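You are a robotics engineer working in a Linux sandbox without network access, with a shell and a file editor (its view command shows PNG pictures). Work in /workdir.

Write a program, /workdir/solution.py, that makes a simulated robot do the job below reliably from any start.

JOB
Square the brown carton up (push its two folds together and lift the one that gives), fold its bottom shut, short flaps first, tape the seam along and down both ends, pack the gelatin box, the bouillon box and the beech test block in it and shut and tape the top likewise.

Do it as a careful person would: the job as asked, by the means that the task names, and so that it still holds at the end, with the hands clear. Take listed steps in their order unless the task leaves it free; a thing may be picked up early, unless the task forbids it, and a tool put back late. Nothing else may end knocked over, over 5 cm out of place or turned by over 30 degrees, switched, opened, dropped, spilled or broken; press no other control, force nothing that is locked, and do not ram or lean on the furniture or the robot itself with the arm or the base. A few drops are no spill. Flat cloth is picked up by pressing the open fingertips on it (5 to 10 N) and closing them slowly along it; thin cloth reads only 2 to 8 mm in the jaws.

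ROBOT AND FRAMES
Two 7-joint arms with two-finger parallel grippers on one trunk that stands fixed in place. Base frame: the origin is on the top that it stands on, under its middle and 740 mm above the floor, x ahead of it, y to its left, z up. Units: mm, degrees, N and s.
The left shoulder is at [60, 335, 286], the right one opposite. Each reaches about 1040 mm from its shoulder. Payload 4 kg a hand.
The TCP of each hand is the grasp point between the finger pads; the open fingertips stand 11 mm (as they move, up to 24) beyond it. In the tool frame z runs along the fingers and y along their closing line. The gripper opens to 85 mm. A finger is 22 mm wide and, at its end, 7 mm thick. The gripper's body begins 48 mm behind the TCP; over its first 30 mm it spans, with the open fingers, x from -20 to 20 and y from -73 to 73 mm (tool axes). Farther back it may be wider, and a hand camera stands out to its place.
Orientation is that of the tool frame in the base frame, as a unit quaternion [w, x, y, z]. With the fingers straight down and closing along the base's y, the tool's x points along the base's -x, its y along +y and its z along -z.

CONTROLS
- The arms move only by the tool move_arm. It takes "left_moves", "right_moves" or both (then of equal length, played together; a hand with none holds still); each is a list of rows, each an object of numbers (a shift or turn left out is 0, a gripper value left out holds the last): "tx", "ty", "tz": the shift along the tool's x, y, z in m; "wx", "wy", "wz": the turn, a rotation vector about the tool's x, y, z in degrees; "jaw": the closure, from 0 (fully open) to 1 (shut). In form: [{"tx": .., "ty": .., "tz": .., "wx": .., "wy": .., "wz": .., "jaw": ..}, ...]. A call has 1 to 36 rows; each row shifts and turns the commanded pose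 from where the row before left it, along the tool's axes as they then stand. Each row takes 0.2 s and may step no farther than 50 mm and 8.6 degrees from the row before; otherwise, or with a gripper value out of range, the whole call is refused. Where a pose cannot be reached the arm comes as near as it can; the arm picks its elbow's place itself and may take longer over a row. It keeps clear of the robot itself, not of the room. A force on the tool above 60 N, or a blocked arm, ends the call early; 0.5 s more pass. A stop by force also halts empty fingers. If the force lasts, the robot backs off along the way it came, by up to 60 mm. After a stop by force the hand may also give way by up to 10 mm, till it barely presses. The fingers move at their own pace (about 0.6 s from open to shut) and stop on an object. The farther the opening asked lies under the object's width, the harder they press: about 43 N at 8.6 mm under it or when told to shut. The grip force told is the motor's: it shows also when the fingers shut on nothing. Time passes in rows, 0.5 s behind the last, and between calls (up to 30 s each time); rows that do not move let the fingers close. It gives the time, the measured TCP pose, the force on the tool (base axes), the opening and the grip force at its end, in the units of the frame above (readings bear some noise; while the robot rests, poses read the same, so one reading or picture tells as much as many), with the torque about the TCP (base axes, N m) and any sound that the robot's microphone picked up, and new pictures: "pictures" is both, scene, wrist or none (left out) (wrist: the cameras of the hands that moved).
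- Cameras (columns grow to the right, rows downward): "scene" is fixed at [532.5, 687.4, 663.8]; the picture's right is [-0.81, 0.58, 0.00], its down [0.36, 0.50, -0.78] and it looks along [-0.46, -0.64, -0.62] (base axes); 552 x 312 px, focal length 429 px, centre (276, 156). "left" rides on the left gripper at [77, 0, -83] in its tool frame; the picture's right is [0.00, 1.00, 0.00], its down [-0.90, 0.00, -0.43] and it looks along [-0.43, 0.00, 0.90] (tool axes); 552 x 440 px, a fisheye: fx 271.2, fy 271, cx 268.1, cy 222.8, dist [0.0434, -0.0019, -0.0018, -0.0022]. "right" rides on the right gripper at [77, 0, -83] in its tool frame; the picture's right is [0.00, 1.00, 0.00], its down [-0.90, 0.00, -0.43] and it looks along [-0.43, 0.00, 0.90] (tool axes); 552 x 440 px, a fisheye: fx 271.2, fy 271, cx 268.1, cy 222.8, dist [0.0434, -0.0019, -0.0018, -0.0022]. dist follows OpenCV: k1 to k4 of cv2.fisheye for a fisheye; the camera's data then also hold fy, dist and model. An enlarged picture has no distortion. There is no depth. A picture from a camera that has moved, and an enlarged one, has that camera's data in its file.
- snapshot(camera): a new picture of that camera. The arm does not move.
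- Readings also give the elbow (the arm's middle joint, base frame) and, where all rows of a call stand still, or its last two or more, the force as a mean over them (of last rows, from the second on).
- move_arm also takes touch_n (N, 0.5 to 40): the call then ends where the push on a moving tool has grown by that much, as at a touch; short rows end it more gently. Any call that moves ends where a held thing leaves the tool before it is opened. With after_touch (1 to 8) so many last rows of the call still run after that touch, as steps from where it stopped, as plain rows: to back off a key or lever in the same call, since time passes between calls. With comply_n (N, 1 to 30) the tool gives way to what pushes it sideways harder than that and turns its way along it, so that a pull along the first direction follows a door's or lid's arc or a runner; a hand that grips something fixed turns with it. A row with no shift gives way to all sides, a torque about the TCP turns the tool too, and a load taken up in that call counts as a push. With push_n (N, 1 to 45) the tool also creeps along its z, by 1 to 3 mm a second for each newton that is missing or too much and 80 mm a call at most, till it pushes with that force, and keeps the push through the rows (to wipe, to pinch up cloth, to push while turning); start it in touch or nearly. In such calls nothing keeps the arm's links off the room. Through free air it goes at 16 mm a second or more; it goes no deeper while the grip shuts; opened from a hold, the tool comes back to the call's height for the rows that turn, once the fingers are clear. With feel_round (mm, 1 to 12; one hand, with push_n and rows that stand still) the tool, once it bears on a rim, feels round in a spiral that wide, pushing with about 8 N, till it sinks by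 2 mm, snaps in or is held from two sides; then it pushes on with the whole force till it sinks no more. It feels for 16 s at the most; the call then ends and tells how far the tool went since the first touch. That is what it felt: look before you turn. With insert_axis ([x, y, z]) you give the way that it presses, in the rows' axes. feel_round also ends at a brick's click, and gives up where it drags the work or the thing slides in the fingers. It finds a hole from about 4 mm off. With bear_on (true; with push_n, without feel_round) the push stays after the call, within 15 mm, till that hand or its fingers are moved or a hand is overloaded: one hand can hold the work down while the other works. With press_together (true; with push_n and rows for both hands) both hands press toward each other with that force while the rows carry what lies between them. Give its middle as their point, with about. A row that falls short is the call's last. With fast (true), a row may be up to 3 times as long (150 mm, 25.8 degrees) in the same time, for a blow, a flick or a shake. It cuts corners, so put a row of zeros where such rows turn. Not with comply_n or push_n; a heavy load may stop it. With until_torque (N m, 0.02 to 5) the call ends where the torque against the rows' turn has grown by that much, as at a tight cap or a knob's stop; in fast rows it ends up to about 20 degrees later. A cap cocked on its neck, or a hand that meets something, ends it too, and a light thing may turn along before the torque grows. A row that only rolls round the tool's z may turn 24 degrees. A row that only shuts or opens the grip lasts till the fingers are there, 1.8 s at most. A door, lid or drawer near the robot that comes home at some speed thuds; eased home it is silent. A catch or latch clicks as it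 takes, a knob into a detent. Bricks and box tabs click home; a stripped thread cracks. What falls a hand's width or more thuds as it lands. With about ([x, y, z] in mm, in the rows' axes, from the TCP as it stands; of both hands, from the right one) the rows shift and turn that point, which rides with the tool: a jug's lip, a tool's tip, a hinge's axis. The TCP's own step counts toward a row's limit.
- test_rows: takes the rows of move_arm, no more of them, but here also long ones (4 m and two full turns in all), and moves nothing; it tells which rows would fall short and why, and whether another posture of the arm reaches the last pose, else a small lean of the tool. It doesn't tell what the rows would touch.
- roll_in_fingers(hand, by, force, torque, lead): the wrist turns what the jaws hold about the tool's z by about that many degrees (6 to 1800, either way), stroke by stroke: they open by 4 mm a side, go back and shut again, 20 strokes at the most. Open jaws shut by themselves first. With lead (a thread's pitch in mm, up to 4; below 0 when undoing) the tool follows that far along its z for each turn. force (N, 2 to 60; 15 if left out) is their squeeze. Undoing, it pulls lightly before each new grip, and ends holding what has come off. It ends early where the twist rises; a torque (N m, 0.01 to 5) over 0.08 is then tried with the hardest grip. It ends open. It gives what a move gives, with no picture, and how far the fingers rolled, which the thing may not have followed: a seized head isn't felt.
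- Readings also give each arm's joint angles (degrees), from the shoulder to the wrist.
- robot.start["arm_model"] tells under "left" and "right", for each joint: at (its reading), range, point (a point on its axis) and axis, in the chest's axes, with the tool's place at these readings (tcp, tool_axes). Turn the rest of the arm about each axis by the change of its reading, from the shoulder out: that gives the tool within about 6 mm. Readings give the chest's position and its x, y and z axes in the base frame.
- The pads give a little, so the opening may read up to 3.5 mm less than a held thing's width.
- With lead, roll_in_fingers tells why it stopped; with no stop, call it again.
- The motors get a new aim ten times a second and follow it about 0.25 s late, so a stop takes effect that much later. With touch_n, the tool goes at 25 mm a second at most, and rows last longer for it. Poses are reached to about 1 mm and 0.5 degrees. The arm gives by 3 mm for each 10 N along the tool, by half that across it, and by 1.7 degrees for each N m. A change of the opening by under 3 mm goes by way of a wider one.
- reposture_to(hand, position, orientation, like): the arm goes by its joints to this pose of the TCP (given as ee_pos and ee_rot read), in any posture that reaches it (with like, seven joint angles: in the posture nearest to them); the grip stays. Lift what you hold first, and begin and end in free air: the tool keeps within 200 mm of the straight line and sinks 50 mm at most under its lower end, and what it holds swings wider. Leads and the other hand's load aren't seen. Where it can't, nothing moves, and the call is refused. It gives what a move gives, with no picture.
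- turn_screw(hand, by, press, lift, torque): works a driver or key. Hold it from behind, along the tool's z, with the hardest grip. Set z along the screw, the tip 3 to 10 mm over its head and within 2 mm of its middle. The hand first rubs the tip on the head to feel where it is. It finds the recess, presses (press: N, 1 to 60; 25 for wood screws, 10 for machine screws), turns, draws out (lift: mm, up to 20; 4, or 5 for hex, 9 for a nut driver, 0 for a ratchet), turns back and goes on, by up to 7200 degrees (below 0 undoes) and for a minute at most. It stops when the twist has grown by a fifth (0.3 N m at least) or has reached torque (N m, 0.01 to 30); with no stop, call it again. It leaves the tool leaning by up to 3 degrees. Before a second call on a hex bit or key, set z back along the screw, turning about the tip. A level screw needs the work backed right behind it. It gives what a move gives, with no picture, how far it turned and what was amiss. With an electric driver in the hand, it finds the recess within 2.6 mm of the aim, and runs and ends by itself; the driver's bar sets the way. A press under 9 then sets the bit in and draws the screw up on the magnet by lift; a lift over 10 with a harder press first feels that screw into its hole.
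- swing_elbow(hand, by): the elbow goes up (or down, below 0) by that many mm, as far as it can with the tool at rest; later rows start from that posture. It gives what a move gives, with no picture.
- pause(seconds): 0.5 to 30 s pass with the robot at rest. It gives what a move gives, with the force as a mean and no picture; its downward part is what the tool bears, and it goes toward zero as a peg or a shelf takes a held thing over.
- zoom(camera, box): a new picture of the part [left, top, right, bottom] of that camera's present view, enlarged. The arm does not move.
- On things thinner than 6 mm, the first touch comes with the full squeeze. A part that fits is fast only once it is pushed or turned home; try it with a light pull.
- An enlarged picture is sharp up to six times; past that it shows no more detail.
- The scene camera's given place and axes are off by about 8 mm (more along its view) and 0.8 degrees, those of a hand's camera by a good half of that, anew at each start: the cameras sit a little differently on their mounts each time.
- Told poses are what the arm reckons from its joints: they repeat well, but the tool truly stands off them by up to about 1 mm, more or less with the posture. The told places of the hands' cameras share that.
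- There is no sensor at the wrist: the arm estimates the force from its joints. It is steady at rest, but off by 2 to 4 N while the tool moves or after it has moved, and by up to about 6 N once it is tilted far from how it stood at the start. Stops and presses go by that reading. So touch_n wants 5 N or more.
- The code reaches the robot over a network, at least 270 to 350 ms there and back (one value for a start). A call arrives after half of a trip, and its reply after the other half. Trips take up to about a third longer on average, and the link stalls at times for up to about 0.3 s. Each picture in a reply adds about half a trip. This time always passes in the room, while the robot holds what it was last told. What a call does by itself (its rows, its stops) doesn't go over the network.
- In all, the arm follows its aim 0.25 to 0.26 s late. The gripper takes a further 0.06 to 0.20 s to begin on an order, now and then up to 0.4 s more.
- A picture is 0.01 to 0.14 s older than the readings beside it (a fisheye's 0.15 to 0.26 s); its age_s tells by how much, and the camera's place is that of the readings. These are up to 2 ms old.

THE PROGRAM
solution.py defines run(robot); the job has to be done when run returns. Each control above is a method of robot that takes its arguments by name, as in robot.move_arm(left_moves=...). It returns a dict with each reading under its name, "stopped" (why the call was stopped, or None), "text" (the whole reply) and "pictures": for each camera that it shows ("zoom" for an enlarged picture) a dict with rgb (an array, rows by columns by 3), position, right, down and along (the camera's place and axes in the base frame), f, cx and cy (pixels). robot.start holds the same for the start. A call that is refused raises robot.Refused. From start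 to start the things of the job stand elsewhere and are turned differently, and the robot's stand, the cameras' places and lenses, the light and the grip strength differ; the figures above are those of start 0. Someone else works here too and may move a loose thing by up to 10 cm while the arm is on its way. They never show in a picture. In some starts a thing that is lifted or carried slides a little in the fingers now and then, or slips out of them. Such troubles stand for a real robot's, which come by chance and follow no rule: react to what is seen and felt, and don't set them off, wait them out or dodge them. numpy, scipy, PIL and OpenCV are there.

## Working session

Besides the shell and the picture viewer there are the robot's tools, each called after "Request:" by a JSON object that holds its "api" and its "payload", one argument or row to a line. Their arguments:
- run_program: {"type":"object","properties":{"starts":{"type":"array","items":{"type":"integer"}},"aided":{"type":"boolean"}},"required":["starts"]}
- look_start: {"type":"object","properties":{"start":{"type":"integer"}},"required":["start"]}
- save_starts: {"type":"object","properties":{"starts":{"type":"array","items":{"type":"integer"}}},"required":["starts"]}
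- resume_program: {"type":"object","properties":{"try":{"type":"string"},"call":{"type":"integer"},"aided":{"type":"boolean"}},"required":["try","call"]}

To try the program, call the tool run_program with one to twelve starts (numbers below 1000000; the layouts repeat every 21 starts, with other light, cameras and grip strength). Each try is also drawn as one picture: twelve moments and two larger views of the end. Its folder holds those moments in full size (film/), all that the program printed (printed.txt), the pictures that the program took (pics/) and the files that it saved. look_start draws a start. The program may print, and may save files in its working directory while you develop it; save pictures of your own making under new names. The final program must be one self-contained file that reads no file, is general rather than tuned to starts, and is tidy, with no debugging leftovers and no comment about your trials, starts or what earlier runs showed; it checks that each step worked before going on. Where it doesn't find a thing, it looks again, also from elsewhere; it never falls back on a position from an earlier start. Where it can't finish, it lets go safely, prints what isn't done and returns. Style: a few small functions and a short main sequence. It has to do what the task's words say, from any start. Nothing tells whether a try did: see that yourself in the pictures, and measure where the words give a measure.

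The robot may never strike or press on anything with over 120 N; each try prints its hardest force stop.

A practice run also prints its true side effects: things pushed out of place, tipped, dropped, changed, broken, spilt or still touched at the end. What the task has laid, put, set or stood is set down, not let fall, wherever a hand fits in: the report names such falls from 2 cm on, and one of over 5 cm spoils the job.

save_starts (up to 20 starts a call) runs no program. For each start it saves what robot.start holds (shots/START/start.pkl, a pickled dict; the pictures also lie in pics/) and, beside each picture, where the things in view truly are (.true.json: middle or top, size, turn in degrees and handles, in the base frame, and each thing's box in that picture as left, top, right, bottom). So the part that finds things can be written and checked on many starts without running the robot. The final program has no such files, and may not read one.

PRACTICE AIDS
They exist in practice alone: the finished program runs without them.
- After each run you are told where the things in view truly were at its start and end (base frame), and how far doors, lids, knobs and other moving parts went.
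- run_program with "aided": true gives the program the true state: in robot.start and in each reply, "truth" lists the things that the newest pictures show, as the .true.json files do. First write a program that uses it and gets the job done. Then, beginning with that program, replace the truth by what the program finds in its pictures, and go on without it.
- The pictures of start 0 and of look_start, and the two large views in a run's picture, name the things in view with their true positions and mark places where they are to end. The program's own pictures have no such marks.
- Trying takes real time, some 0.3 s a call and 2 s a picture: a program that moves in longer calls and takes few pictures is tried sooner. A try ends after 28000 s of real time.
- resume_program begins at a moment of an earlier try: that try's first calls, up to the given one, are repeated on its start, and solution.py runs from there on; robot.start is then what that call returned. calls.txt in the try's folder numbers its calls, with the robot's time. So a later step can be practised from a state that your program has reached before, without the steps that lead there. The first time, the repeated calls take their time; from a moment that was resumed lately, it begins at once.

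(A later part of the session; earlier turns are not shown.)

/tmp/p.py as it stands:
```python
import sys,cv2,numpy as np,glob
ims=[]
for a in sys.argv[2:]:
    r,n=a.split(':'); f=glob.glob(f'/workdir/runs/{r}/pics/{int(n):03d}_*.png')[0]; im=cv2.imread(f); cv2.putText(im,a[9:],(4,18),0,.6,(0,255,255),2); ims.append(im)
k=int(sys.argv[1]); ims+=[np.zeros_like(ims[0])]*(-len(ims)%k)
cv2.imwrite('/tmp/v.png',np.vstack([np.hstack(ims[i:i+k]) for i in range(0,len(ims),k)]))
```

View /workdir/runs/066_start107/film.png

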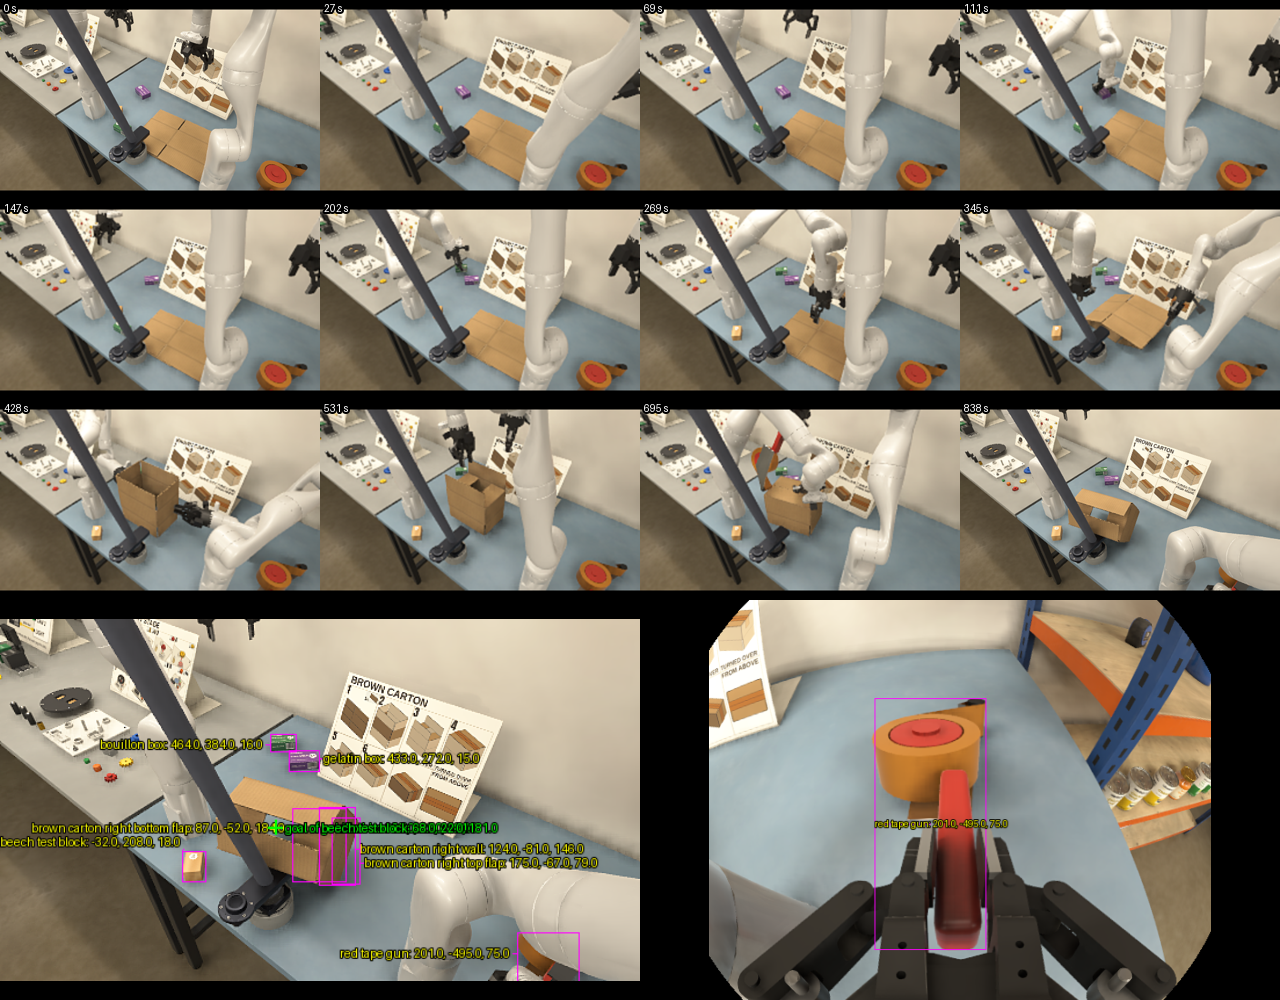

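```bash
cd /workdir; cat src/b_motion.py
```

```text
# ---------------------------------------------------------------- arms

FOOT = {h: np.array([[60, 330 * SIDE[h], z, 50.0] for z in range(25, 250, 50)]) for h in HANDS}
MAST = [[(80 - z) / 8 - back, 0, z, 24 if z < 850 else 160]
        for z in range(110, 1100, 40) for back in (0, 45) if z > 7 * back]
TRUNK = np.vstack([[0, 0, 15, 55], [40, 0, 72, 34], [0, 0, 72, 34], [-50, 0, 72, 38], MAST, *FOOT.values()])
GUARD = np.array([[-60, 0, -110, 54.0]])         # the robot keeps this ball at a hand's back off the other arm
FINGERTIPS = np.array([[x, y, 23.7] for x in (11, -11) for y in (5, -5)])


def hand_balls(opening):
    """Balls that cover a hand, in its tool frame."""
    y, s = opening / 2 + 6, opening / 85
    half = np.array([[0, y, 12 - 13 * s, 11], [0, y + 8, -18 - 13 * s, 17],
                     [0, 42 + 12 * s, -62 - 5 * s, 20], [57, 26, -152, 24]])
    body = [[0, 0, -72, 25], [0, 0, -120, 42], [-40, 0, -100, 22], [80, 0, -100, 20],
            [0, 0, -170, 40], [0, 0, -215, 40], [0, 0, -260, 48]]
    return np.vstack([half, half * [1, -1, 1, 1], body])


def touching(point, R, direction):
    """The tool pose at which the fingertips, coming along direction, just touch point."""
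    corners = FINGERTIPS @ R.T
    reach = corners @ direction
    return pose(point - corners[reach > reach.max() - 0.01].mean(0), R)


class Chain:
    """Kinematics of one arm, for many postures at once."""

    def __init__(self, model, chest):
        self.zero = np.array(model["at"])
        self.low, self.high = np.array(model["range"], float).T
        self.low[3] += 10                                       # the robot refuses a straight elbow
        self.points, self.axes = np.array(model["point"]) + chest, unit(model["axis"])
        tool_axes = np.array(model["tool_axes"])
        self.tool = pose(model["tcp"] + chest, axes(tool_axes[2], tool_axes[0]))
        self.cross = np.array([np.cross(np.eye(3), axis) for axis in self.axes])

    def forward(self, q):
        """Tool poses, joint points and joint axes."""
        angle = (q - self.zero).T[..., None, None]
        cross, points = self.cross[:, None], self.points[:, None, :, None]
        M = np.tile(np.eye(4), (7, len(q), 1, 1))
        M[..., :3, :3] += sin(angle) * cross + (1 - cos(angle)) * (cross @ cross)
        M[..., :3, 3:] = points - M[..., :3, :3] @ points
        M = np.array(list(itertools.accumulate(M, np.matmul)))
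        points = (M[..., :3, :3] @ points + M[..., :3, 3:])[..., 0]
        directions = (M[..., :3, :3] @ self.axes[:, None, :, None])[..., 0]
        return M[-1] @ self.tool, points.swapaxes(0, 1), directions.swapaxes(0, 1)

    def solve(self, T, q, rounds):
        """The postures that q settle into for the pose T, and which of them reach it."""
        for _ in range(rounds):
            F, points, directions = self.forward(q)
            twist = np.radians(turn_of(T[:3, :3] @ F[:, :3, :3].swapaxes(1, 2)))
            error = np.hstack([T[:3, 3] - F[:, :3, 3], 200 * twist])
            size = norm(error, axis=1)
            if size.max() < 0.3:
                break
            J = np.concatenate([np.cross(directions, F[:, None, :3, 3] - points), 200 * directions], 2)
            error *= 120 / np.maximum(size, 120)[:, None]
            change = J @ np.linalg.solve(J.swapaxes(1, 2) @ J + 100 * np.eye(6), error[..., None])
            q = np.clip(q + np.degrees(change[..., 0]), self.low, self.high)
        return q, size < 1

    def follow(self, path, q):
        """The runs of postures (run, step, joint) that follow the whole path from near q."""
        runs = np.zeros((len(q), 0, 7))
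        for i, T in enumerate(path):
            q, good = self.solve(T, q, 6 if i else 40)
            q, runs = q[good], np.concatenate([runs, q[:, None]], 1)[good]
            if not len(q):
                break
        return runs

    def balls(self, q, hand):
        """Balls that cover the upper arm (7), the forearm (5) and the hand."""
        T, points, _ = self.forward(q)
        centres = np.concatenate([np.linspace(points[:, 1], points[:, 3], 7, axis=1),
                                  np.linspace(points[:, 3], points[:, 5], 6, axis=1)[:, 1:]], 1)
        radii = np.tile([62, 55, 50, 48, 48, 55, 62, 55, 45, 42, 42, 52], (len(q), 1))
        return np.concatenate([np.dstack([centres, radii]), carried(T, hand)], 1)


def merit(ease, room):
    return ease + 10 * np.sqrt(np.clip(room, 0, 80)) + 10 * np.minimum(room, 0)


def awkwardness(q):
    """Grows as the elbow sinks and the wrist straightens. The robot tends to swap such a posture for another."""
    return max(0, abs(q[1]) - 30) * np.interp(abs(q[5]), [25, 55], [4, 1])


def route(start, goal, free, low, high, chance):
    """A chain of postures with free straight ways between them, by two random trees. It is empty if they never meet."""
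    def grow(tree, target):
        branch = min(tree, key=lambda b: norm(b[-1] - target))
        for q in np.linspace(branch[-1], target, int(np.abs(target - branch[-1]).max() / 20) + 2)[1:]:
            if not free(branch[-1], q):
                break
            branch = branch + [q]
            tree.append(branch)
        return branch

    trees = [[start]], [[goal]]
    for k in range(1500):
        target = start + (goal - start) * chance.rand() + chance.randn(7) * (10 + k / 5)
        one = grow(trees[k % 2], np.clip(target, low, high))
        two = grow(trees[1 - k % 2], one[-1])
        if np.allclose(one[-1], two[-1]):
            return two + one[::-1] if k % 2 else one + two[::-1]
    return []


def way_out(chain, q, shifts, free):
    """Postures that take the hand through these shifts from where q has it, as far as that is free."""
    T = chain.forward(q[None])[0][0]
    yield q
    for shift in shifts:
        (further,), (reached,) = chain.solve(shifted(T, shift), q[None], 10)
        if not reached or not free(q, further):
            return
        yield (q := further)


def shortened(way, free):
    if len(way) < 3:
        return way
    farthest = next(i for i in range(len(way) - 1, 0, -1) if i == 1 or free(way[0], way[i]))
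    return [way[0], *shortened(way[farthest:], free)]


def eased(way, cost, free, chance):
    """The way cut into short stretches, whose ends are then moved one by one to where they cost less."""
    way = [way[0], *(q for a, b in zip(way, way[1:]) for q in np.linspace(a, b, int(np.abs(a - b).max() / 30) + 2)[1:])]
    for i in 30 * list(range(1, len(way) - 1)):
        before, now, after = way[i - 1:i + 2]
        trials = now + chance.randn(60, 7) * np.linspace(0, 8, 60)[:, None]
        order = np.argsort(cost(np.vstack([np.linspace(before, trials, 4), np.linspace(trials, after, 4)])))
        way[i] = next((q for q in trials[order[:min(order.argmin(), 4)]] if free(before, q) and free(q, after)), now)
    return way


class Arms:
    """Moves the two arms and keeps them clear of the robot, the room and the things."""

    def __init__(self, robot):
        self.robot, self.reply = robot, robot.start
        chest = np.array(robot.start["chest position"])
        self.chain = {h: Chain(robot.start["arm_model"][h], chest) for h in HANDS}
        self.aim = {h: self.at(h) for h in HANDS}
        self.held, self.furniture, self.things, self.bench = {}, [], [], None
        self.dead_ends = {h: [] for h in HANDS}                 # poses at which the robot went no further
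        self.chance = np.random.RandomState(0)

    def at(self, h):
        w, *xyz = self.reply[h + "_ee_rot"]
        return pose(self.reply[h + "_ee_pos"], Rotation.from_quat([*xyz, w]).as_matrix())

    def joints(self, h):
        return np.array(self.reply[h + "_joint angles"])

    def opening(self, h):
        return self.reply[h + "_grip_width"]

    def give(self, h):
        """How far the hand is pushed off its aim."""
        return self.at(h)[:3, 3] - self.aim[h][:3, 3]

    def move(self, paths, step=40, angle=8, opening=None, **options):
        """Takes the hands along their paths together. Returns False if a touch ended the move."""
        hands = list(paths)
        rest = subdivided([[self.aim[h], *np.reshape(paths[h], (-1, 4, 4))] for h in hands], step, angle)
        while len(rest[0]) > 1:
            rest = subdivided([[self.aim[h]] + path[1:] for h, path in zip(hands, rest)], 45, 8.3)
            rows = {h + "_moves": [self.row(A, B, opening) for A, B in zip(path, path[1:37])]
                    for h, path in zip(hands, rest)}
            self.reply = self.robot.move_arm(**rows, **options)
            why = self.reply["stopped"] or ("out of reach" if "out of reach" in self.reply["text"] else "")
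            row = re.search(r"in row (\d+)", why)
            done = int(row[1]) - 1 if row else min(36, len(rest[0]) - 1) - bool(why)
            rest = [path[done:] for path in rest]
            for h, path in zip(hands, rest):
                self.aim[h] = self.at(h) if why else path[0]
                if "as was asked" in why:
                    way, got = (T[:3, 3] - path[0][:3, 3] for T in (path[1], self.at(h)))
                    self.aim[h] = between(path[0], path[1], got @ way / (way @ way + 1e-9))
                self.check_hold(h)
            if "as was asked" in why:
                return False
            if why and "left the tool" not in why:
                self.dead_ends[hands[0]] += [self.aim[hands[0]]] * (len(hands) == 1)
                raise Failed(f"a move ended early ({why})")
        return True

    @staticmethod
    def row(A, B, opening):
        D = inv(A) @ B
        row = dict(zip(("tx", "ty", "tz", "wx", "wy", "wz"), np.r_[D[:3, 3] / 1000, turn_of(D[:3, :3])].tolist()))
        return row if opening is None else {**row, "jaw": float(1 - opening / 85)}

    def feel(self, paths, step=15, force=14, **options):
        """Moves slowly where the way should be free, and gives up at a touch."""
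        if not self.move(paths, step, touch_n=force, **options):
            raise Failed("a hand met something on its way")

    def shift(self, hands, by, **options):
        return self.move({h: shifted(self.aim[h], by) for h in hands}, **options)

    def set_opening(self, hands, opening):
        if any(abs(self.opening(h) - opening) > 2 for h in hands):
            self.shift(hands, 0 * Z, opening=opening)

    def close_gently(self, h, width):
        """Closes on a thing without crushing it: near, touching, then firm. Shorter steps go by way of a wider opening."""
        for gap in (5, -0.3, -6):
            self.move({h: [self.aim[h]] * 4}, opening=width + gap)

    def grips(self, h):
        return self.opening(h) > 12 and self.reply[h + "_finger_force"] > 2.5

    def check_hold(self, h):
        if h in self.held and not self.grips(h):
            thing, grip = self.held.pop(h)
            T = self.at(h) @ inv(grip)
            thing.pose, thing.fell = lying_at(*T[:2, 3], bearing(T[:3, 0])), True
            raise Failed(f"the {thing.name} left the fingers")

    def body(self, h, opening=None):
        """Balls that cover a hand and what it holds."""
        balls = hand_balls(self.opening(h) if opening is None else opening)
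        if h in self.held:
            thing, grip = self.held[h]
            balls = np.vstack([balls, carried(inv(grip), thing.balls())])
        return balls

    def balls(self, h):
        return self.chain[h].balls(self.joints(h)[None], self.body(h))[0]

    def standing(self, but=None):
        """The things that are known to stand on the bench."""
        left_out = [but, *(thing for thing, _ in self.held.values())]
        return [thing for thing in self.things if thing not in left_out and thing.pose is not None]

    def gap_to_things(self, balls, but):
        return min(box_gap(balls.reshape(-1, 4), *thing.box()) for thing in self.standing(but))

    def room(self, balls):
        return min(ball_gap(balls, TRUNK), *(box_gap(balls, *box) for box in self.furniture))

    def clearance(self, h, q, at_work=False, in_step=False):
        """For each posture, the room to what stands still, from the links to the furniture, and to the other arm.

        A hand at work may touch things, and an arm that moves in step with this one is judged elsewhere.
        """
        balls = self.chain[h].balls(q, self.body(h))
        shy = balls[:, :12] if at_work else balls
        still = [(shy[..., 2] - shy[..., 3]).min(1), ball_gap(balls[:, 3:], TRUNK),
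                 ball_gap(balls[:, 11:], balls[:, :4]), ball_gap(balls[:, 12:24], balls[:, 4:9]),
                 *(box_gap(balls[:, 1:], *box) for box in self.furniture),
                 *(box_gap(shy[:, 1:], *thing.box()) for thing in self.standing())]
        kinds = [np.min(still, 0), np.min([box_gap(balls[:, 5:12], *box) for box in self.furniture], 0)]
        return np.column_stack(kinds if in_step else kinds + [ball_gap(balls[:, 3:], self.balls(OTHER[h]))])

    def swing(self, h, A, B):
        """Poses that lead from A to B round the front of the shoulder."""
        def turned(T, angle):
            return pose(shoulder, turn(Z, angle)) @ shifted(T, -shoulder)

        shoulder = self.chain[h].points[1]
        angle = bearing(B[:3, 3] - shoulder) - bearing(A[:3, 3] - shoulder)
        return [turned(between(A, turned(B, -angle), share), angle * share) for share in np.linspace(0, 1, 9)]

    def over_bench(self, h, A, B):
        """Poses that lead a load from A to B. The way from behind the arm's foot goes between that and the mast."""
        behind = [SIDE[h] * bearing(T[:3, 3] - self.chain[h].points[1]) > 105 for T in (A, B)]
        gate = [pose([x, 165 * SIDE[h], 240], leaning(X, 0)) for x in (-130, 130)]
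        return (self.swing(h, A, B) if behind[0] == behind[1]
                else subdivided([[A, *gate[::1 if behind[0] else -1], B]], 60, 15)[0])

    def lead_in(self, h, T):
        """The present posture and, if the arm can swing from it to T, the postures on that way."""
        now, way = self.joints(h), self.over_bench if h in self.held else self.swing
        return [now, *self.chain[h].follow(way(h, self.aim[h], T), now[None]).reshape(-1, 7)]

    def ways(self, h, path, in_step, count):
        """The better ways of following the path, each as its ease, its room, its first posture and its balls."""
        chain, now, chance = self.chain[h], self.lead_in(h, path[0])[-1], np.random.RandomState(0)
        seeds = np.vstack([now, now + chance.randn(15, 7) * 25, chance.uniform(chain.low, chain.high, (count, 7)) * 0.8])
        runs = chain.follow(path, seeds)
        if not len(runs):
            return []
        play, bend = np.minimum(runs - chain.low, chain.high - runs).min(1), np.abs(runs[..., [1, 5]]).min((1, 2))
        ease = (8 * np.sqrt(np.minimum(play, 30)).sum(1) + np.minimum(bend, 20)
                - (0.6 if h in self.held else 0.12) * np.abs(runs[:, 0] - now).max(1))
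        some = runs[:, np.linspace(0, len(path) - 1, min(len(path), 13)).astype(int)]
        room = self.clearance(h, some.reshape(-1, 7), True, in_step).reshape(len(runs), -1).min(1)
        return [(ease[i], room[i], runs[i, 0], chain.balls(some[i], self.body(h))) for i in np.argsort(-merit(ease, room))[:25]]

    def postures(self, paths, least_room=-10, count=300):
        """The best postures from which one arm, or both in step, can follow these paths, or None."""
        choices, fine = [], subdivided(list(paths.values()), 40, 10)
        for ways in itertools.product(*(self.ways(h, path, len(paths) == 2, count) for h, path in zip(paths, fine))):
            ease, rooms, starts, balls = zip(*ways)
            room = min([*rooms, *(ball_gap(arm[:, :12], other).min() for arm, other in itertools.permutations(balls, 2))])
            if room > least_room:
                choices.append((merit(sum(ease), room), dict(zip(paths, starts))))
        return max(choices, key=lambda choice: choice[0])[1] if choices else None

    def can(self, h, path, least_room=8):
        stretch = norm(np.array(path)[:, :3] @ [0, 0, -310, 1] - self.chain[h].points[1], axis=1)
        hand, guard = (carried(np.array(path), balls).reshape(-1, 4) for balls in (self.body(h), GUARD))
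        other = np.vstack([FOOT[OTHER[h]], self.balls(OTHER[h])[:7]])
        return (250 < stretch.min() and stretch.max() < 725 and ball_gap(guard, other) > 0
                and not any(near(T, end, 30, 15) for end in self.dead_ends[h] for T in subdivided([path], 30, 15)[0])
                and self.room(hand) > least_room and self.postures({h: path}, least_room, 60) is not None)

    def best_postures(self, paths):
        goals = self.postures(paths)
        if goals is None:
            raise OutOfReach(f"out of reach for the {' and the '.join(paths)} arm")
        return goals

    def reach(self, paths, like=None):
        """Takes the hands through free air to the starts of their paths, in the best postures or like those given."""
        like = like or self.best_postures(paths)
        goals = {h: self.chain[h].solve(path[0], like[h][None], 40)[0][0] for h, path in paths.items()}
        order = sorted(paths, key=lambda h: -ball_gap(self.chain[h].balls(goals[h][None], self.body(h))[0],
                                                      self.balls(OTHER[h])))
        if len(order) == 2 and self.clearance(order[0], goals[order[0]][None], True).min() < 0:
            self.withdraw(order[1])
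        for h in order:
            self.travel(h, paths[h][0], goals[h])

    def travel(self, h, T, goal):
        """Goes to the pose T in the posture goal, and plans anew where the robot takes another posture on the way."""
        for _ in range(4):
            way = self.free_way(h, T, goal)
            if all(self.glide(h, a, b, T if np.allclose(b, goal) else None) for a, b in zip(way, way[1:])):
                return
        if not near(self.aim[h], T, 1, 1):
            raise Failed(f"the {h} arm finds no way")

    def hazard(self, h, q):
        """How much is at stake on ways (step, way, joint) if the held thing falls: from high up, tilted or off the bench."""
        (thing, grip), (bench, half) = self.held[h], self.bench
        T = self.chain[h].forward(q.reshape(-1, 7))[0].reshape(*q.shape[:2], 4, 4) @ inv(grip) @ pose(thing.bounds()[0])
        overhang = (np.abs(inv(bench) @ T)[..., :2, 3] - half[:2]).max(-1)
        harm = 0.6 + T[..., 2, 3] / 800 - T[..., 2, 2] / 2 + np.clip(1 + overhang / 120, 0, 1.2)
        steps = norm(np.diff(T[..., :3, 3], axis=0), axis=-1) + 2 * norm(np.diff(q, axis=0), axis=-1)
        return ((harm[1:] + harm[:-1]) * steps).sum(0)

    def free_way(self, h, T, goal, shyness=1.0):
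        """Postures from the present one to the goal, with free straight ways between them, if need be narrow ones."""
        chain, ends = self.chain[h], np.array([self.joints(h), goal])
        end_room = np.minimum(self.clearance(h, ends) - 2, 25)
        low, high = np.minimum(chain.low + 3, ends.min(0)), np.maximum(chain.high - 3, ends.max(0))

        def free(a, b, margin=25):
            q = np.linspace(a, b, int(np.abs(a - b).max() / 3) + 2)
            from_ends = (end_room + shyness / 2 * np.abs(q[:, None] - ends).max(2, keepdims=True)).min(1)
            wanted = np.minimum(from_ends, shyness * np.array([margin, 55, 55]))
            return np.allclose(q, q.clip(low, high)) and (self.clearance(h, q) > wanted).all()

        def length(way):
            q = np.vstack([np.linspace(a, b, 8) for a, b in zip(way, way[1:])])
            return norm(np.diff(chain.forward(q)[0][:, :3, 3], axis=0), axis=1).sum() + 15 * sum(map(awkwardness, way))

        way = shortened([*self.lead_in(h, T), goal], free)
        if not all(free(a, b, 6 if h in self.held else 25) for a, b in zip(way, way[1:])):
            out, back = (list(way_out(chain, q, np.outer(np.arange(40, 340 - z, 40), Z), free))
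                         for q, z in zip(ends, chain.forward(ends)[0][:, 2, 3]))
            routes = (route(out[-1], back[-1], free, low, high, self.chance) for _ in range(8 if h in self.held else 6))
            routes = [shortened(out + way + back[::-1], free) for way in itertools.takewhile(len, routes)]
            if not routes and shyness > 0.3:
                return self.free_way(h, T, goal, shyness / 2)
            if not routes:
                raise Failed(f"the {h} arm finds no free way")
            way = min(routes, key=length)
        return eased(way, partial(self.hazard, h), free, self.chance) if h in self.held else way

    def glide(self, h, a, b, T=None):
        """Goes from one posture to another in hops, or in rows where the robot refuses them. Returns False if it strays."""
        poses = self.chain[h].forward(np.linspace(a, b, 9))[0]
        p, end = poses[:, :3, 3], poses[-1] if T is None else T
        direct = p[:, 2].min() > p[[0, -1], 2].min() - 30 and norm(p - np.linspace(p[0], p[-1], 9), axis=1).max() < 150
        if not (direct and self.hop(h, end, b)):
            if np.abs(a - b).max() > 10:
                stop = min((a + share * (b - a) for share in (0.5, 0.35, 0.65)), key=lambda q: max(awkwardness(q), 25))
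                return self.glide(h, a, stop) and self.glide(h, stop, b, T)
            self.feel({h: end})
        return np.abs(self.joints(h) - b).max() < 25

    def draw_back(self, h, distance):
        """Draws a hand back along its fingers, as far as the arm has room."""
        def free(a, b):
            before, after = self.clearance(h, np.array([a, b]), True)
            return (after > np.minimum(before - 1, 20)).all()

        shifts = np.outer(np.arange(10, distance + 1, 10), -self.aim[h][:3, 2])
        steps = len(list(way_out(self.chain[h], self.joints(h), shifts, free))) - 1
        self.shift([h], steps * shifts[0], step=10)

    def withdraw(self, h):
        T = pose([350, 420 * SIDE[h], 380], leaning(heading(45 * SIDE[h]), 0))
        if not near(T, self.aim[h], 5, 5):
            self.reach({h: [T]})

    def rest(self, *hands):
        """Takes those of the hands that are empty out of the way and opens them."""
        hands = [h for h in hands if h not in self.held]
        for h in hands:
            self.withdraw(h)
        self.set_opening(hands, 85)

    def hop(self, h, T, q):
        """Goes to a pose and a posture by the joints, and back if it meets something. Returns False if the robot refuses."""
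        before = self.aim[h], self.joints(h)
        try:
            why = self.reposture(h, T, q)
        except self.robot.Refused:
            return False
        if why:
            self.reposture(h, *before)
            raise Failed(f"a move ended early ({why})")
        return True

    def reposture(self, h, T, q):
        *xyz, w = Rotation.from_matrix(T[:3, :3]).as_quat().tolist()
        self.reply = self.robot.reposture_to(hand=h, position=T[:3, 3].tolist(), orientation=[w, *xyz], like=q.tolist())
        self.aim[h] = self.at(h) if self.reply["stopped"] else T
        self.check_hold(h)
        return self.reply["stopped"]
```

```bash
cd /workdir; ls runs/066_start107/film; ls runs/066_start90/pics/*.png | xargs -n1 basename | tr '\n' ' '; python3 /tmp/p.py 3 066_start107:238 066_start107:246 066_start107:259 066_start107:287 066_start107:293 066_start107:325; python3 - <<'EOF'
import cv2,glob,numpy as np
a=cv2.imread('/tmp/v.png'); f=sorted(glob.glob('/workdir/runs/066_start107/film/*'))
ims=[cv2.resize(cv2.imread(x),(828,468)) for x in f[10:12]]
cv2.imwrite('/tmp/v.png',np.vstack([a,np.hstack(ims)]))
EOF
for s in 064_start98 062_start77 062_start65; do ls -d runs/$s; done; sed -n 195,232p runs/066_start107/calls.txt | tr '\n' ';'
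```

```text
00_0s.png
01_27s.png
02_69s.png
03_111s.png
04_147s.png
05_202s.png
06_269s.png
07_345s.png
08_428s.png
09_531s.png
10_695s.png
11_838s.png
000_left.png 000_right.png 000_scene.png 005_left.png 008_left.png 011_left.png 014_left.png 019_right.png 022_right.png 025_right.png 028_right.png 036_left.png 056_left.png 067_left.png 087_left.png 096_left.png 105_left.png 107_left.png 109_left.png 112_left.png 115_right.png 118_right.png 120_right.png 122_right.png 127_left.png 143_left.png 146_left.png 148_left.png 150_left.png 154_right.png 156_right.png 158_right.png 160_right.png 165_left.png 181_left.png 183_left.png 185_left.png 187_left.png 191_right.png 193_right.png 195_right.png 197_right.png 201_left.png 215_left.png 217_left.png 219_left.png 221_left.png 225_right.png 227_right.png 229_right.png 231_right.png 235_left.png 249_left.png 251_left.png 253_left.png 255_left.png 258_right.png 261_right.png 263_right.png 265_right.png 268_left.png 282_left.png 284_left.png 286_left.png 289_left.png 292_right.png 294_right.png 296_right.png 298_right.png 302_left.png runs/064_start98
runs/062_start77
195 614.5 s move_arm;196 619.9 s move_arm;197 621.3 s move_arm;198 621.6 s snapshot;199 623.9 s move_arm;200 629.1 s reposture_to;201 629.5 s snapshot;202 634.4 s move_arm;203 636.8 s move_arm;204 639.8 s move_arm;205 640.1 s snapshot;206 659.4 s reposture_to;207 661.5 s reposture_to;208 664.0 s reposture_to;209 665.9 s reposture_to;210 668.0 s reposture_to;211 670.3 s reposture_to;212 673.1 s reposture_to;213 675.0 s reposture_to;214 677.4 s reposture_to;215 680.4 s reposture_to;216 682.8 s reposture_to;217 683.1 s snapshot;218 687.2 s move_arm;219 689.4 s move_arm;220 690.6 s move_arm;221 691.6 s move_arm;222 694.0 s move_arm;223 695.4 s move_arm;224 696.6 s move_arm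;225 698.0 s move_arm;226 699.4 s move_arm;227 700.8 s move_arm;228 704.6 s move_arm;229 707.0 s move_arm;230 709.2 s move_arm;231 721.6 s reposture_to;232 723.5 s reposture_to;ls: cannot access 'runs/062_start65': No such file or directory
```

View /tmp/v.png

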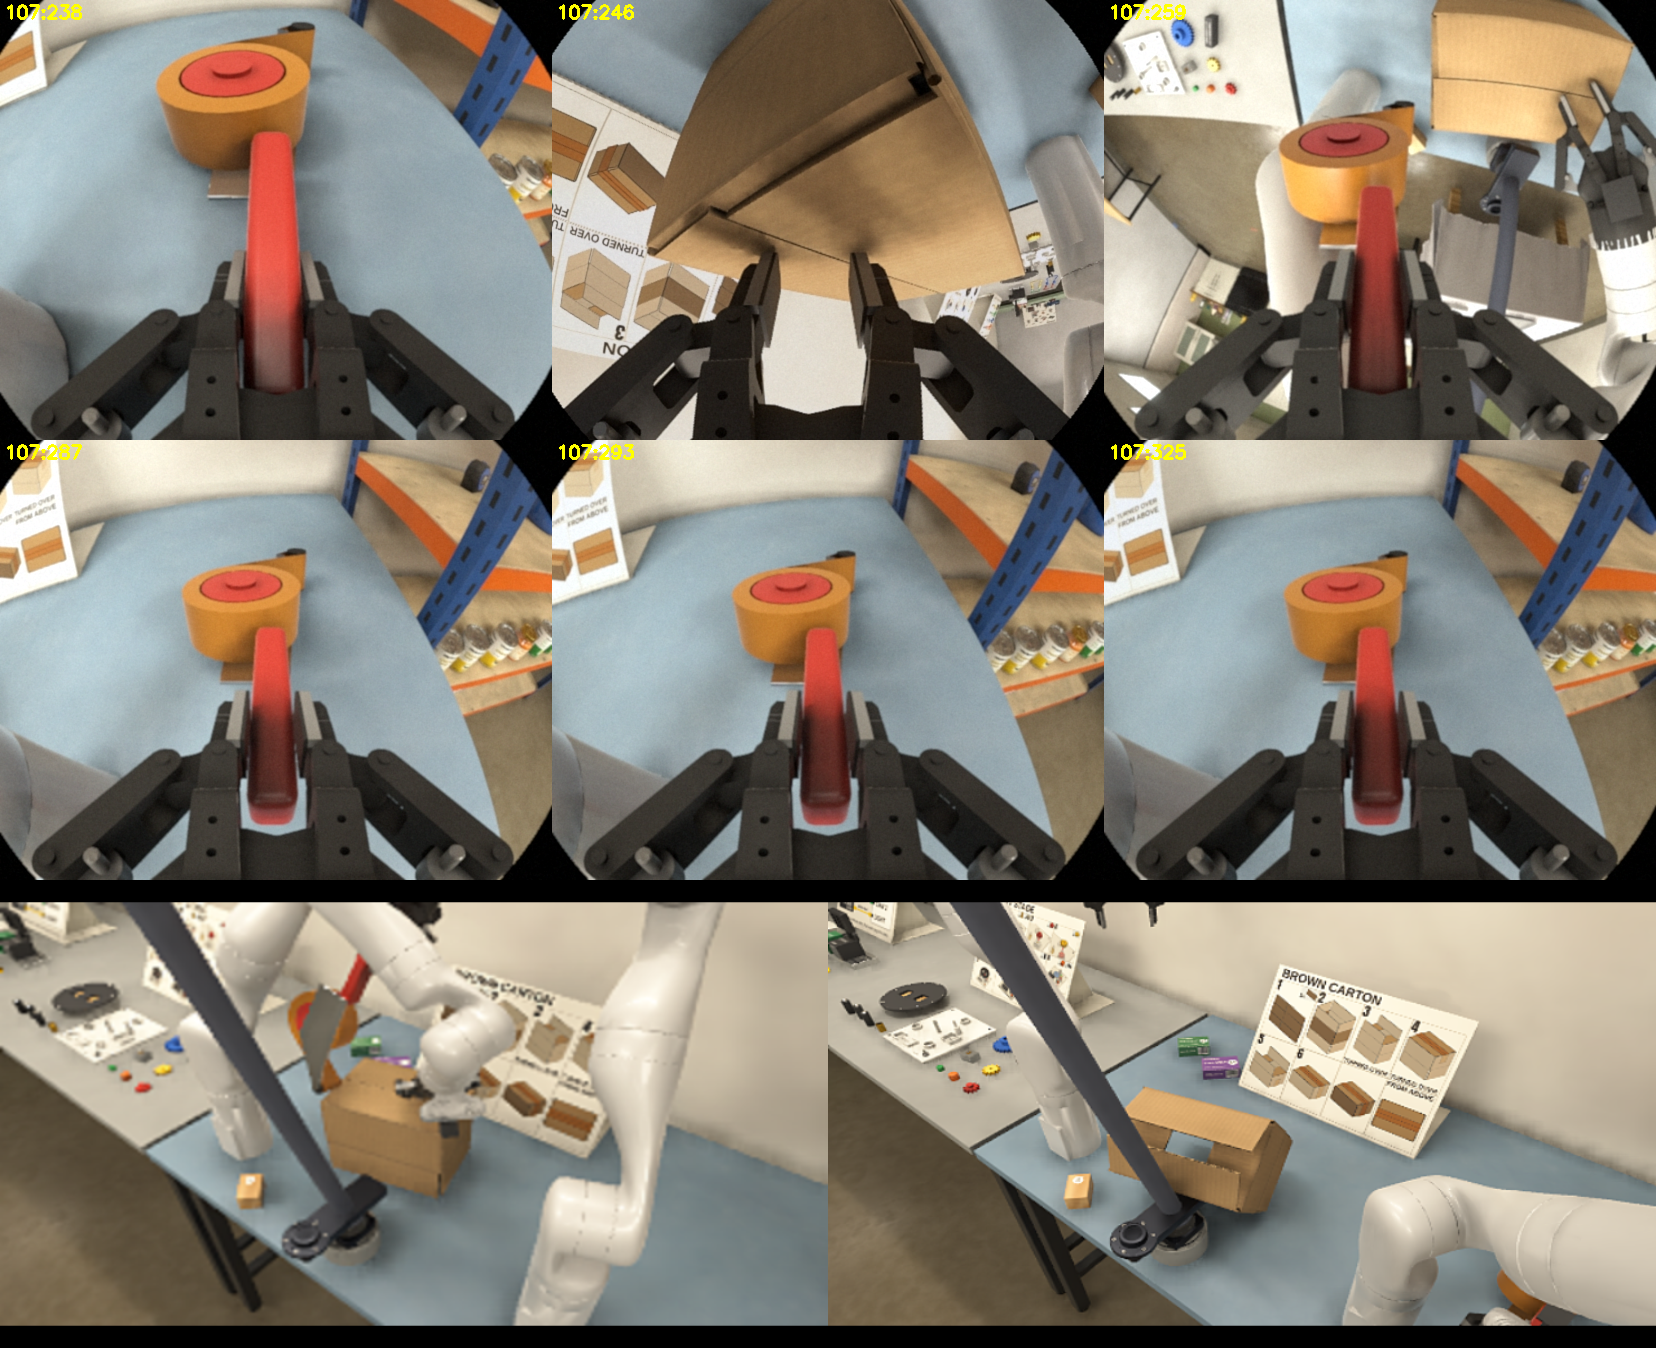

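```bash
cd /workdir; python3 /tmp/p.py 3 066_start90:96 066_start90:105 066_start90:112 066_start90:115 066_start90:127 066_start90:302; cat src/c_vision.py; sed -n 1,110p src/d_things.py; grep -n "def climb" -A22 src/*.py; cat runs/066_start90/pics/127_left.json
```

```text
# ---------------------------------------------------------------- pictures

FOCAL, WIDE, HIGH = 240, 760, 520                # the distortion-free picture
RAYS = unit(np.dstack([*np.meshgrid(np.arange(WIDE) - WIDE / 2, np.arange(HIGH) - HIGH / 2),
                       np.full((HIGH, WIDE), FOCAL)])).astype(np.float32)
PIXELS = np.arange(HIGH * WIDE).reshape(HIGH, WIDE)
CAMERA = pose([77, 0, -83], axes([-0.4305, 0, 0.9026], Y))
TINTS = {"bench": (-0.10, 0.07), "brown": (0.22, -0.35), "green": (-0.22, -0.20),   # log red/green, log blue/green
         "purple": (0.16, 0.26), "red": (0.90, -0.17), "amber": (0.50, -0.80)}
FLOOR_TINT, STEEL_TINT = (0.11, -0.19), (0.05, -0.04)


def view(eye, target, up):
    """The tool pose that has the hand's camera at eye and shows the target above the fingers."""
    along = np.subtract(target, eye)
    return pose(eye, axes(along, np.cross(along, up)) @ turn(X, -10)) @ inv(CAMERA)


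class Picture:
    """A hand camera's picture, freed of the fisheye's distortion and of its colour cast."""

    def __init__(self, shot, robot_balls):
        self.told = self.pose = pose(shot["position"], axes(shot["along"], shot["right"]))
        angle = np.arccos(RAYS[..., 2])
        scale = np.polyval([*shot["dist"][::-1], 1], angle ** 2) / np.sinc(angle / np.pi)
        source = RAYS[..., :2] * scale[..., None] * (shot["f"], shot["fy"]) + (shot["cx"], shot["cy"])
        rgb = cv2.remap(cv2.GaussianBlur(shot["rgb"].astype(np.float32), (0, 0), 0.6),
                        source.astype(np.float32), None, cv2.INTER_LINEAR)
        self.grey = rgb.mean(2).astype(np.uint8)
        self.tint = np.log((rgb[..., ::2] + 4) / (rgb[..., 1:2] + 4))
        self.clear = (rgb.max(2) > 25) & (angle < 1.0)
        for *centre, radius in carried(inv(self.pose), robot_balls).astype(np.float32):
            if norm(centre) > radius:
                self.clear &= RAYS @ np.array(centre) < np.sqrt(norm(centre) ** 2 - radius ** 2)

    def correct(self, mount, cast):
        self.pose, self.tint = self.told @ mount, self.tint - np.float32(cast)
        return self

    def unlike(self, tints):
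        return np.min([norm(self.tint - np.float32(tint), axis=2) for tint in tints], 0)

    def has(self, tint):
        return self.unlike([tint]) < self.unlike(TINTS.values())

    def votes(self, colours):
        """1 where a pixel has one of the colours, -1 where it has another, 0 where the robot hides it."""
        own = self.unlike(TINTS[name] for name in colours)
        other = self.unlike(TINTS[name] for name in TINTS if name not in colours)
        return np.clip(3 * (other - own) / (other + own), -1, 1) * self.clear

    def floor(self, bench):
        """Which pixels show the floor past the bench's edge. It is nearly as brown as card and wood."""
        eye, rays = self.pose[:3, 3], RAYS @ self.pose[:3, :3].T
        past = ~within(eye - rays * eye[2] / np.minimum(rays[..., 2:], -0.01), bench)
        return cv2.morphologyEx(np.uint8(past & self.has(FLOOR_TINT) & self.clear), cv2.MORPH_OPEN, np.ones((4, 4))) > 0

    def pixels(self, points):
        local = (points - self.pose[:3, 3]) @ self.pose[:3, :3]
        return local[..., :2] * FOCAL / np.maximum(local[..., 2:], 10) + (WIDE / 2, HIGH / 2)

    def sample(self, image, points):
        return cv2.remap(image.astype(np.float32), self.pixels(points).astype(np.float32), None, cv2.INTER_LINEAR)

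    def cover(self, image, solids):
        """The pixels of the image that these convex solids would cover."""
        pixels = self.pixels(solids)
        low = np.clip(pixels.min((0, 1)), 0, (WIDE - 1, HIGH - 1)).astype(int)
        high = np.clip(pixels.max((0, 1)) + 2, 1, (WIDE, HIGH)).astype(int)
        mask = np.zeros((high - low)[::-1], np.uint8)
        for outline in ((pixels - low) * 16).astype(np.int32):
            cv2.fillConvexPoly(mask, cv2.convexHull(outline), 1, shift=4)
        return image[low[1]:high[1], low[0]:high[0]][mask.view(bool)]


def mount_error(pictures):
    """How a camera sits off its told place: rays to the same detail from two places have to meet."""
    sift, matcher, pairs = cv2.SIFT_create(contrastThreshold=0.015), cv2.BFMatcher(), []
    details = [(p, *sift.detectAndCompute(p.grey, p.clear.astype(np.uint8))) for p in pictures]
    for (one, spots, codes), (two, other_spots, other_codes) in itertools.combinations(details, 2):
        pairs += [((one.told, two.told), (spots[a.queryIdx].pt, other_spots[a.trainIdx].pt))
                  for a, b in matcher.knnMatch(codes, other_codes, 2) if a.distance < 0.75 * b.distance]
    places, pixels = map(np.array, zip(*pairs))
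    rays = unit(np.insert(pixels - 0.25 - (WIDE / 2, HIGH / 2), 2, FOCAL, axis=2))

    def mount(x):
        return pose(3 * x[:3], Rotation.from_rotvec(0.3 * x[3:], degrees=True).as_matrix())

    def misses(x):
        T = places @ mount(x)
        way = unit(T[:, 1, :3, 3] - T[:, 0, :3, 3])
        a, b = np.cross(way, (T[..., :3, :3] @ rays[..., None])[..., 0].swapaxes(0, 1))
        return FOCAL * (np.cross(a, b) * way).sum(1) / np.hypot(norm(a, axis=1), norm(b, axis=1))

    x = np.zeros(6)
    for limit in (3, 1, 0.5):
        x = least_squares(lambda x: np.r_[limit * np.arctan(misses(x) / limit), 0.4 * x], x).x
    return mount(x)


def climb(score, x, steps, halvings):
    """Pattern search for the highest score. Returns its place."""
    x, best = np.array(x, float), score(np.array(x, float))
    single = np.diag(steps)[np.nonzero(steps)]
    pairs = [a + sign * b for a, b in itertools.combinations(single[:4], 2) for sign in (1, -1)]
    moves = np.vstack([single, *pairs])
    for scale in 0.5 ** np.arange(halvings + 1):
        before = None
        while best != before:
            before = best
            for move in np.vstack([moves, -moves]) * scale:
                while (value := score(x + move)) > best:
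                    best, x = value, x + move
    return x


# ---------------------------------------------------------------- things

CORNERS = np.array(list(itertools.product((-1, 1), repeat=3)))
LENGTH, WIDTH, DEPTH, FLAP, BOARD = 220, 150, 101, 76, 4     # the carton's inner size, flaps and thickness


def slab(centre, size):
    return np.add(centre, CORNERS * size / 2)


class Thing:
    """Something made of convex solids. Its origin is on the bench, its x axis along its length.

    Each kind has solids(form), and in give the steps in which a picture may change its form.
    """

    def __init__(self, name, colours, form):
        self.name, self.colours, self.form = name, colours, np.array(form, float)
        self.pose, self.fell = None, False

    def stances(self):
        """The forms that it may be found in after a fall, the likeliest first."""
        return [self.form]

    def bounds(self):
        points = self.solids(self.form).reshape(-1, 3)
        return (points.max(0) + points.min(0)) / 2, (points.max(0) - points.min(0)) / 2

    def middle(self):
        """The place on the bench under its bulk, in its own frame."""
        return self.solids(self.form).mean((0, 1)) * [1, 1, 0]

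    def top(self):
        return carried(self.pose, self.middle()[None])[0] + self.solids(self.form)[:2, :, 2].max() * Z

    def box(self):
        centre, half = self.bounds()
        return self.pose @ pose(centre), half

    def balls(self):
        """A row of balls along each solid."""
        return np.array([[*centre, norm(s[0] - s[3]) / 2] for s in self.solids(self.form)
                         for centre in np.linspace(s[:4].mean(0), s[4:].mean(0), 7)[1::2]])


class Item(Thing):
    """A box to pack. Its form is its size as it lies, and the fingers close on its y sides."""

    give = np.zeros(3)

    def __init__(self, name, colour, size, slot):
        super().__init__(name, [colour], size)
        self.slot = slot

    @property
    def width(self):
        return self.form[1]

    def solids(self, form):
        return slab(form[2] / 2 * Z, form)[None]

    def stances(self):
        return [size for size in itertools.permutations(self.form) if (size[0] > size[1]) == (self.form[0] > self.form[1])]

    def packed(self):
        """Its pose in the carton: near the middle, clear of the short flaps' sweep."""
        side, y, yaw = self.slot
        return pose([side * (self.form[1] / 2 + 8) + 4, y, 7], turn(Z, yaw))


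class Gun(Thing):
    """The tape gun, from the middle of its handle. Its form is its roll and pitch from lying with the side plate down."""

    ROLLER = pose([228.3, -34.1, 29], turn(Z, 53))           # x toward the blade, z along the axle
    ROLLER_RADIUS, CORE_RADIUS = 12.5, 37
    give, width = np.zeros(2), 22

    def __init__(self):
        super().__init__("tape gun", ["red", "amber"], [0, 0])
        roll = [carried(lying_at(127, 26, yaw), slab(0 * Z, [103, 34, 48])) for yaw in range(0, 180, 36)]
        nose = carried(lying_at(209, -20, -35), slab(0 * Z, [70, 8, 48]))
        self.shape = np.array([slab(2 * X, [130, self.width, 26]), *roll, nose])
        self.core = pose([126, 26, 53])                      # the upper face of the roll's red core
        self.home = None

    def solids(self, form):
        shape = self.shape @ (turn(Y, form[1]) @ turn(X, form[0])).T
        return shape + max(29, -shape[..., 2].min()) * Z

    def stands_on_rim(self):
        return abs(self.form[0]) == 90

    def stances(self):
        return [(0, 0), (90, -7), (-90, -19), (180, 0)]

    def is_home(self):
        return near(self.pose, self.home, 30, 15)


class Carton(Thing):
    """Its form is the angle between its walls and the angles of its upper short and long flaps."""

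    def __init__(self):
        super().__init__("carton", ["brown", "amber"], [2, 0, 0])
        self.stance, self.taped_as = "lying", None

    @property
    def give(self):
        return [4, 0, 0 if self.stance == "lying" else 8]

src/c_vision.py:101:def climb(score, x, steps, halvings):
src/c_vision.py-102-    """Pattern search for the highest score. Returns its place."""
src/c_vision.py-103-    x, best = np.array(x, float), score(np.array(x, float))
src/c_vision.py-104-    single = np.diag(steps)[np.nonzero(steps)]
src/c_vision.py-105-    pairs = [a + sign * b for a, b in itertools.combinations(single[:4], 2) for sign in (1, -1)]
src/c_vision.py-106-    moves = np.vstack([single, *pairs])
src/c_vision.py-107-    for scale in 0.5 ** np.arange(halvings + 1):
src/c_vision.py-108-        before = None
src/c_vision.py-109-        while best != before:
src/c_vision.py-110-            before = best
src/c_vision.py-111-            for move in np.vstack([moves, -moves]) * scale:
src/c_vision.py-112-                while (value := score(x + move)) > best:
src/c_vision.py-113-                    best, x = value, x + move
src/c_vision.py-114-    return x
src/c_vision.py-115-
src/c_vision.py-116-
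{"position": [83.0, -40.6, 228.1], "right": [0.2061, 0.9785, -0.0062], "down": [0.8831, -0.1833, 0.432], "along": [0.4215, -0.0945, -0.9019], "f": 271.2, "cx": 268.1, "cy": 222.8, "fy": 271.0, "dist": [0.0434, -0.0019, -0.0018, -0.0022], "model": "fisheye", "age_s": 0.179}
```

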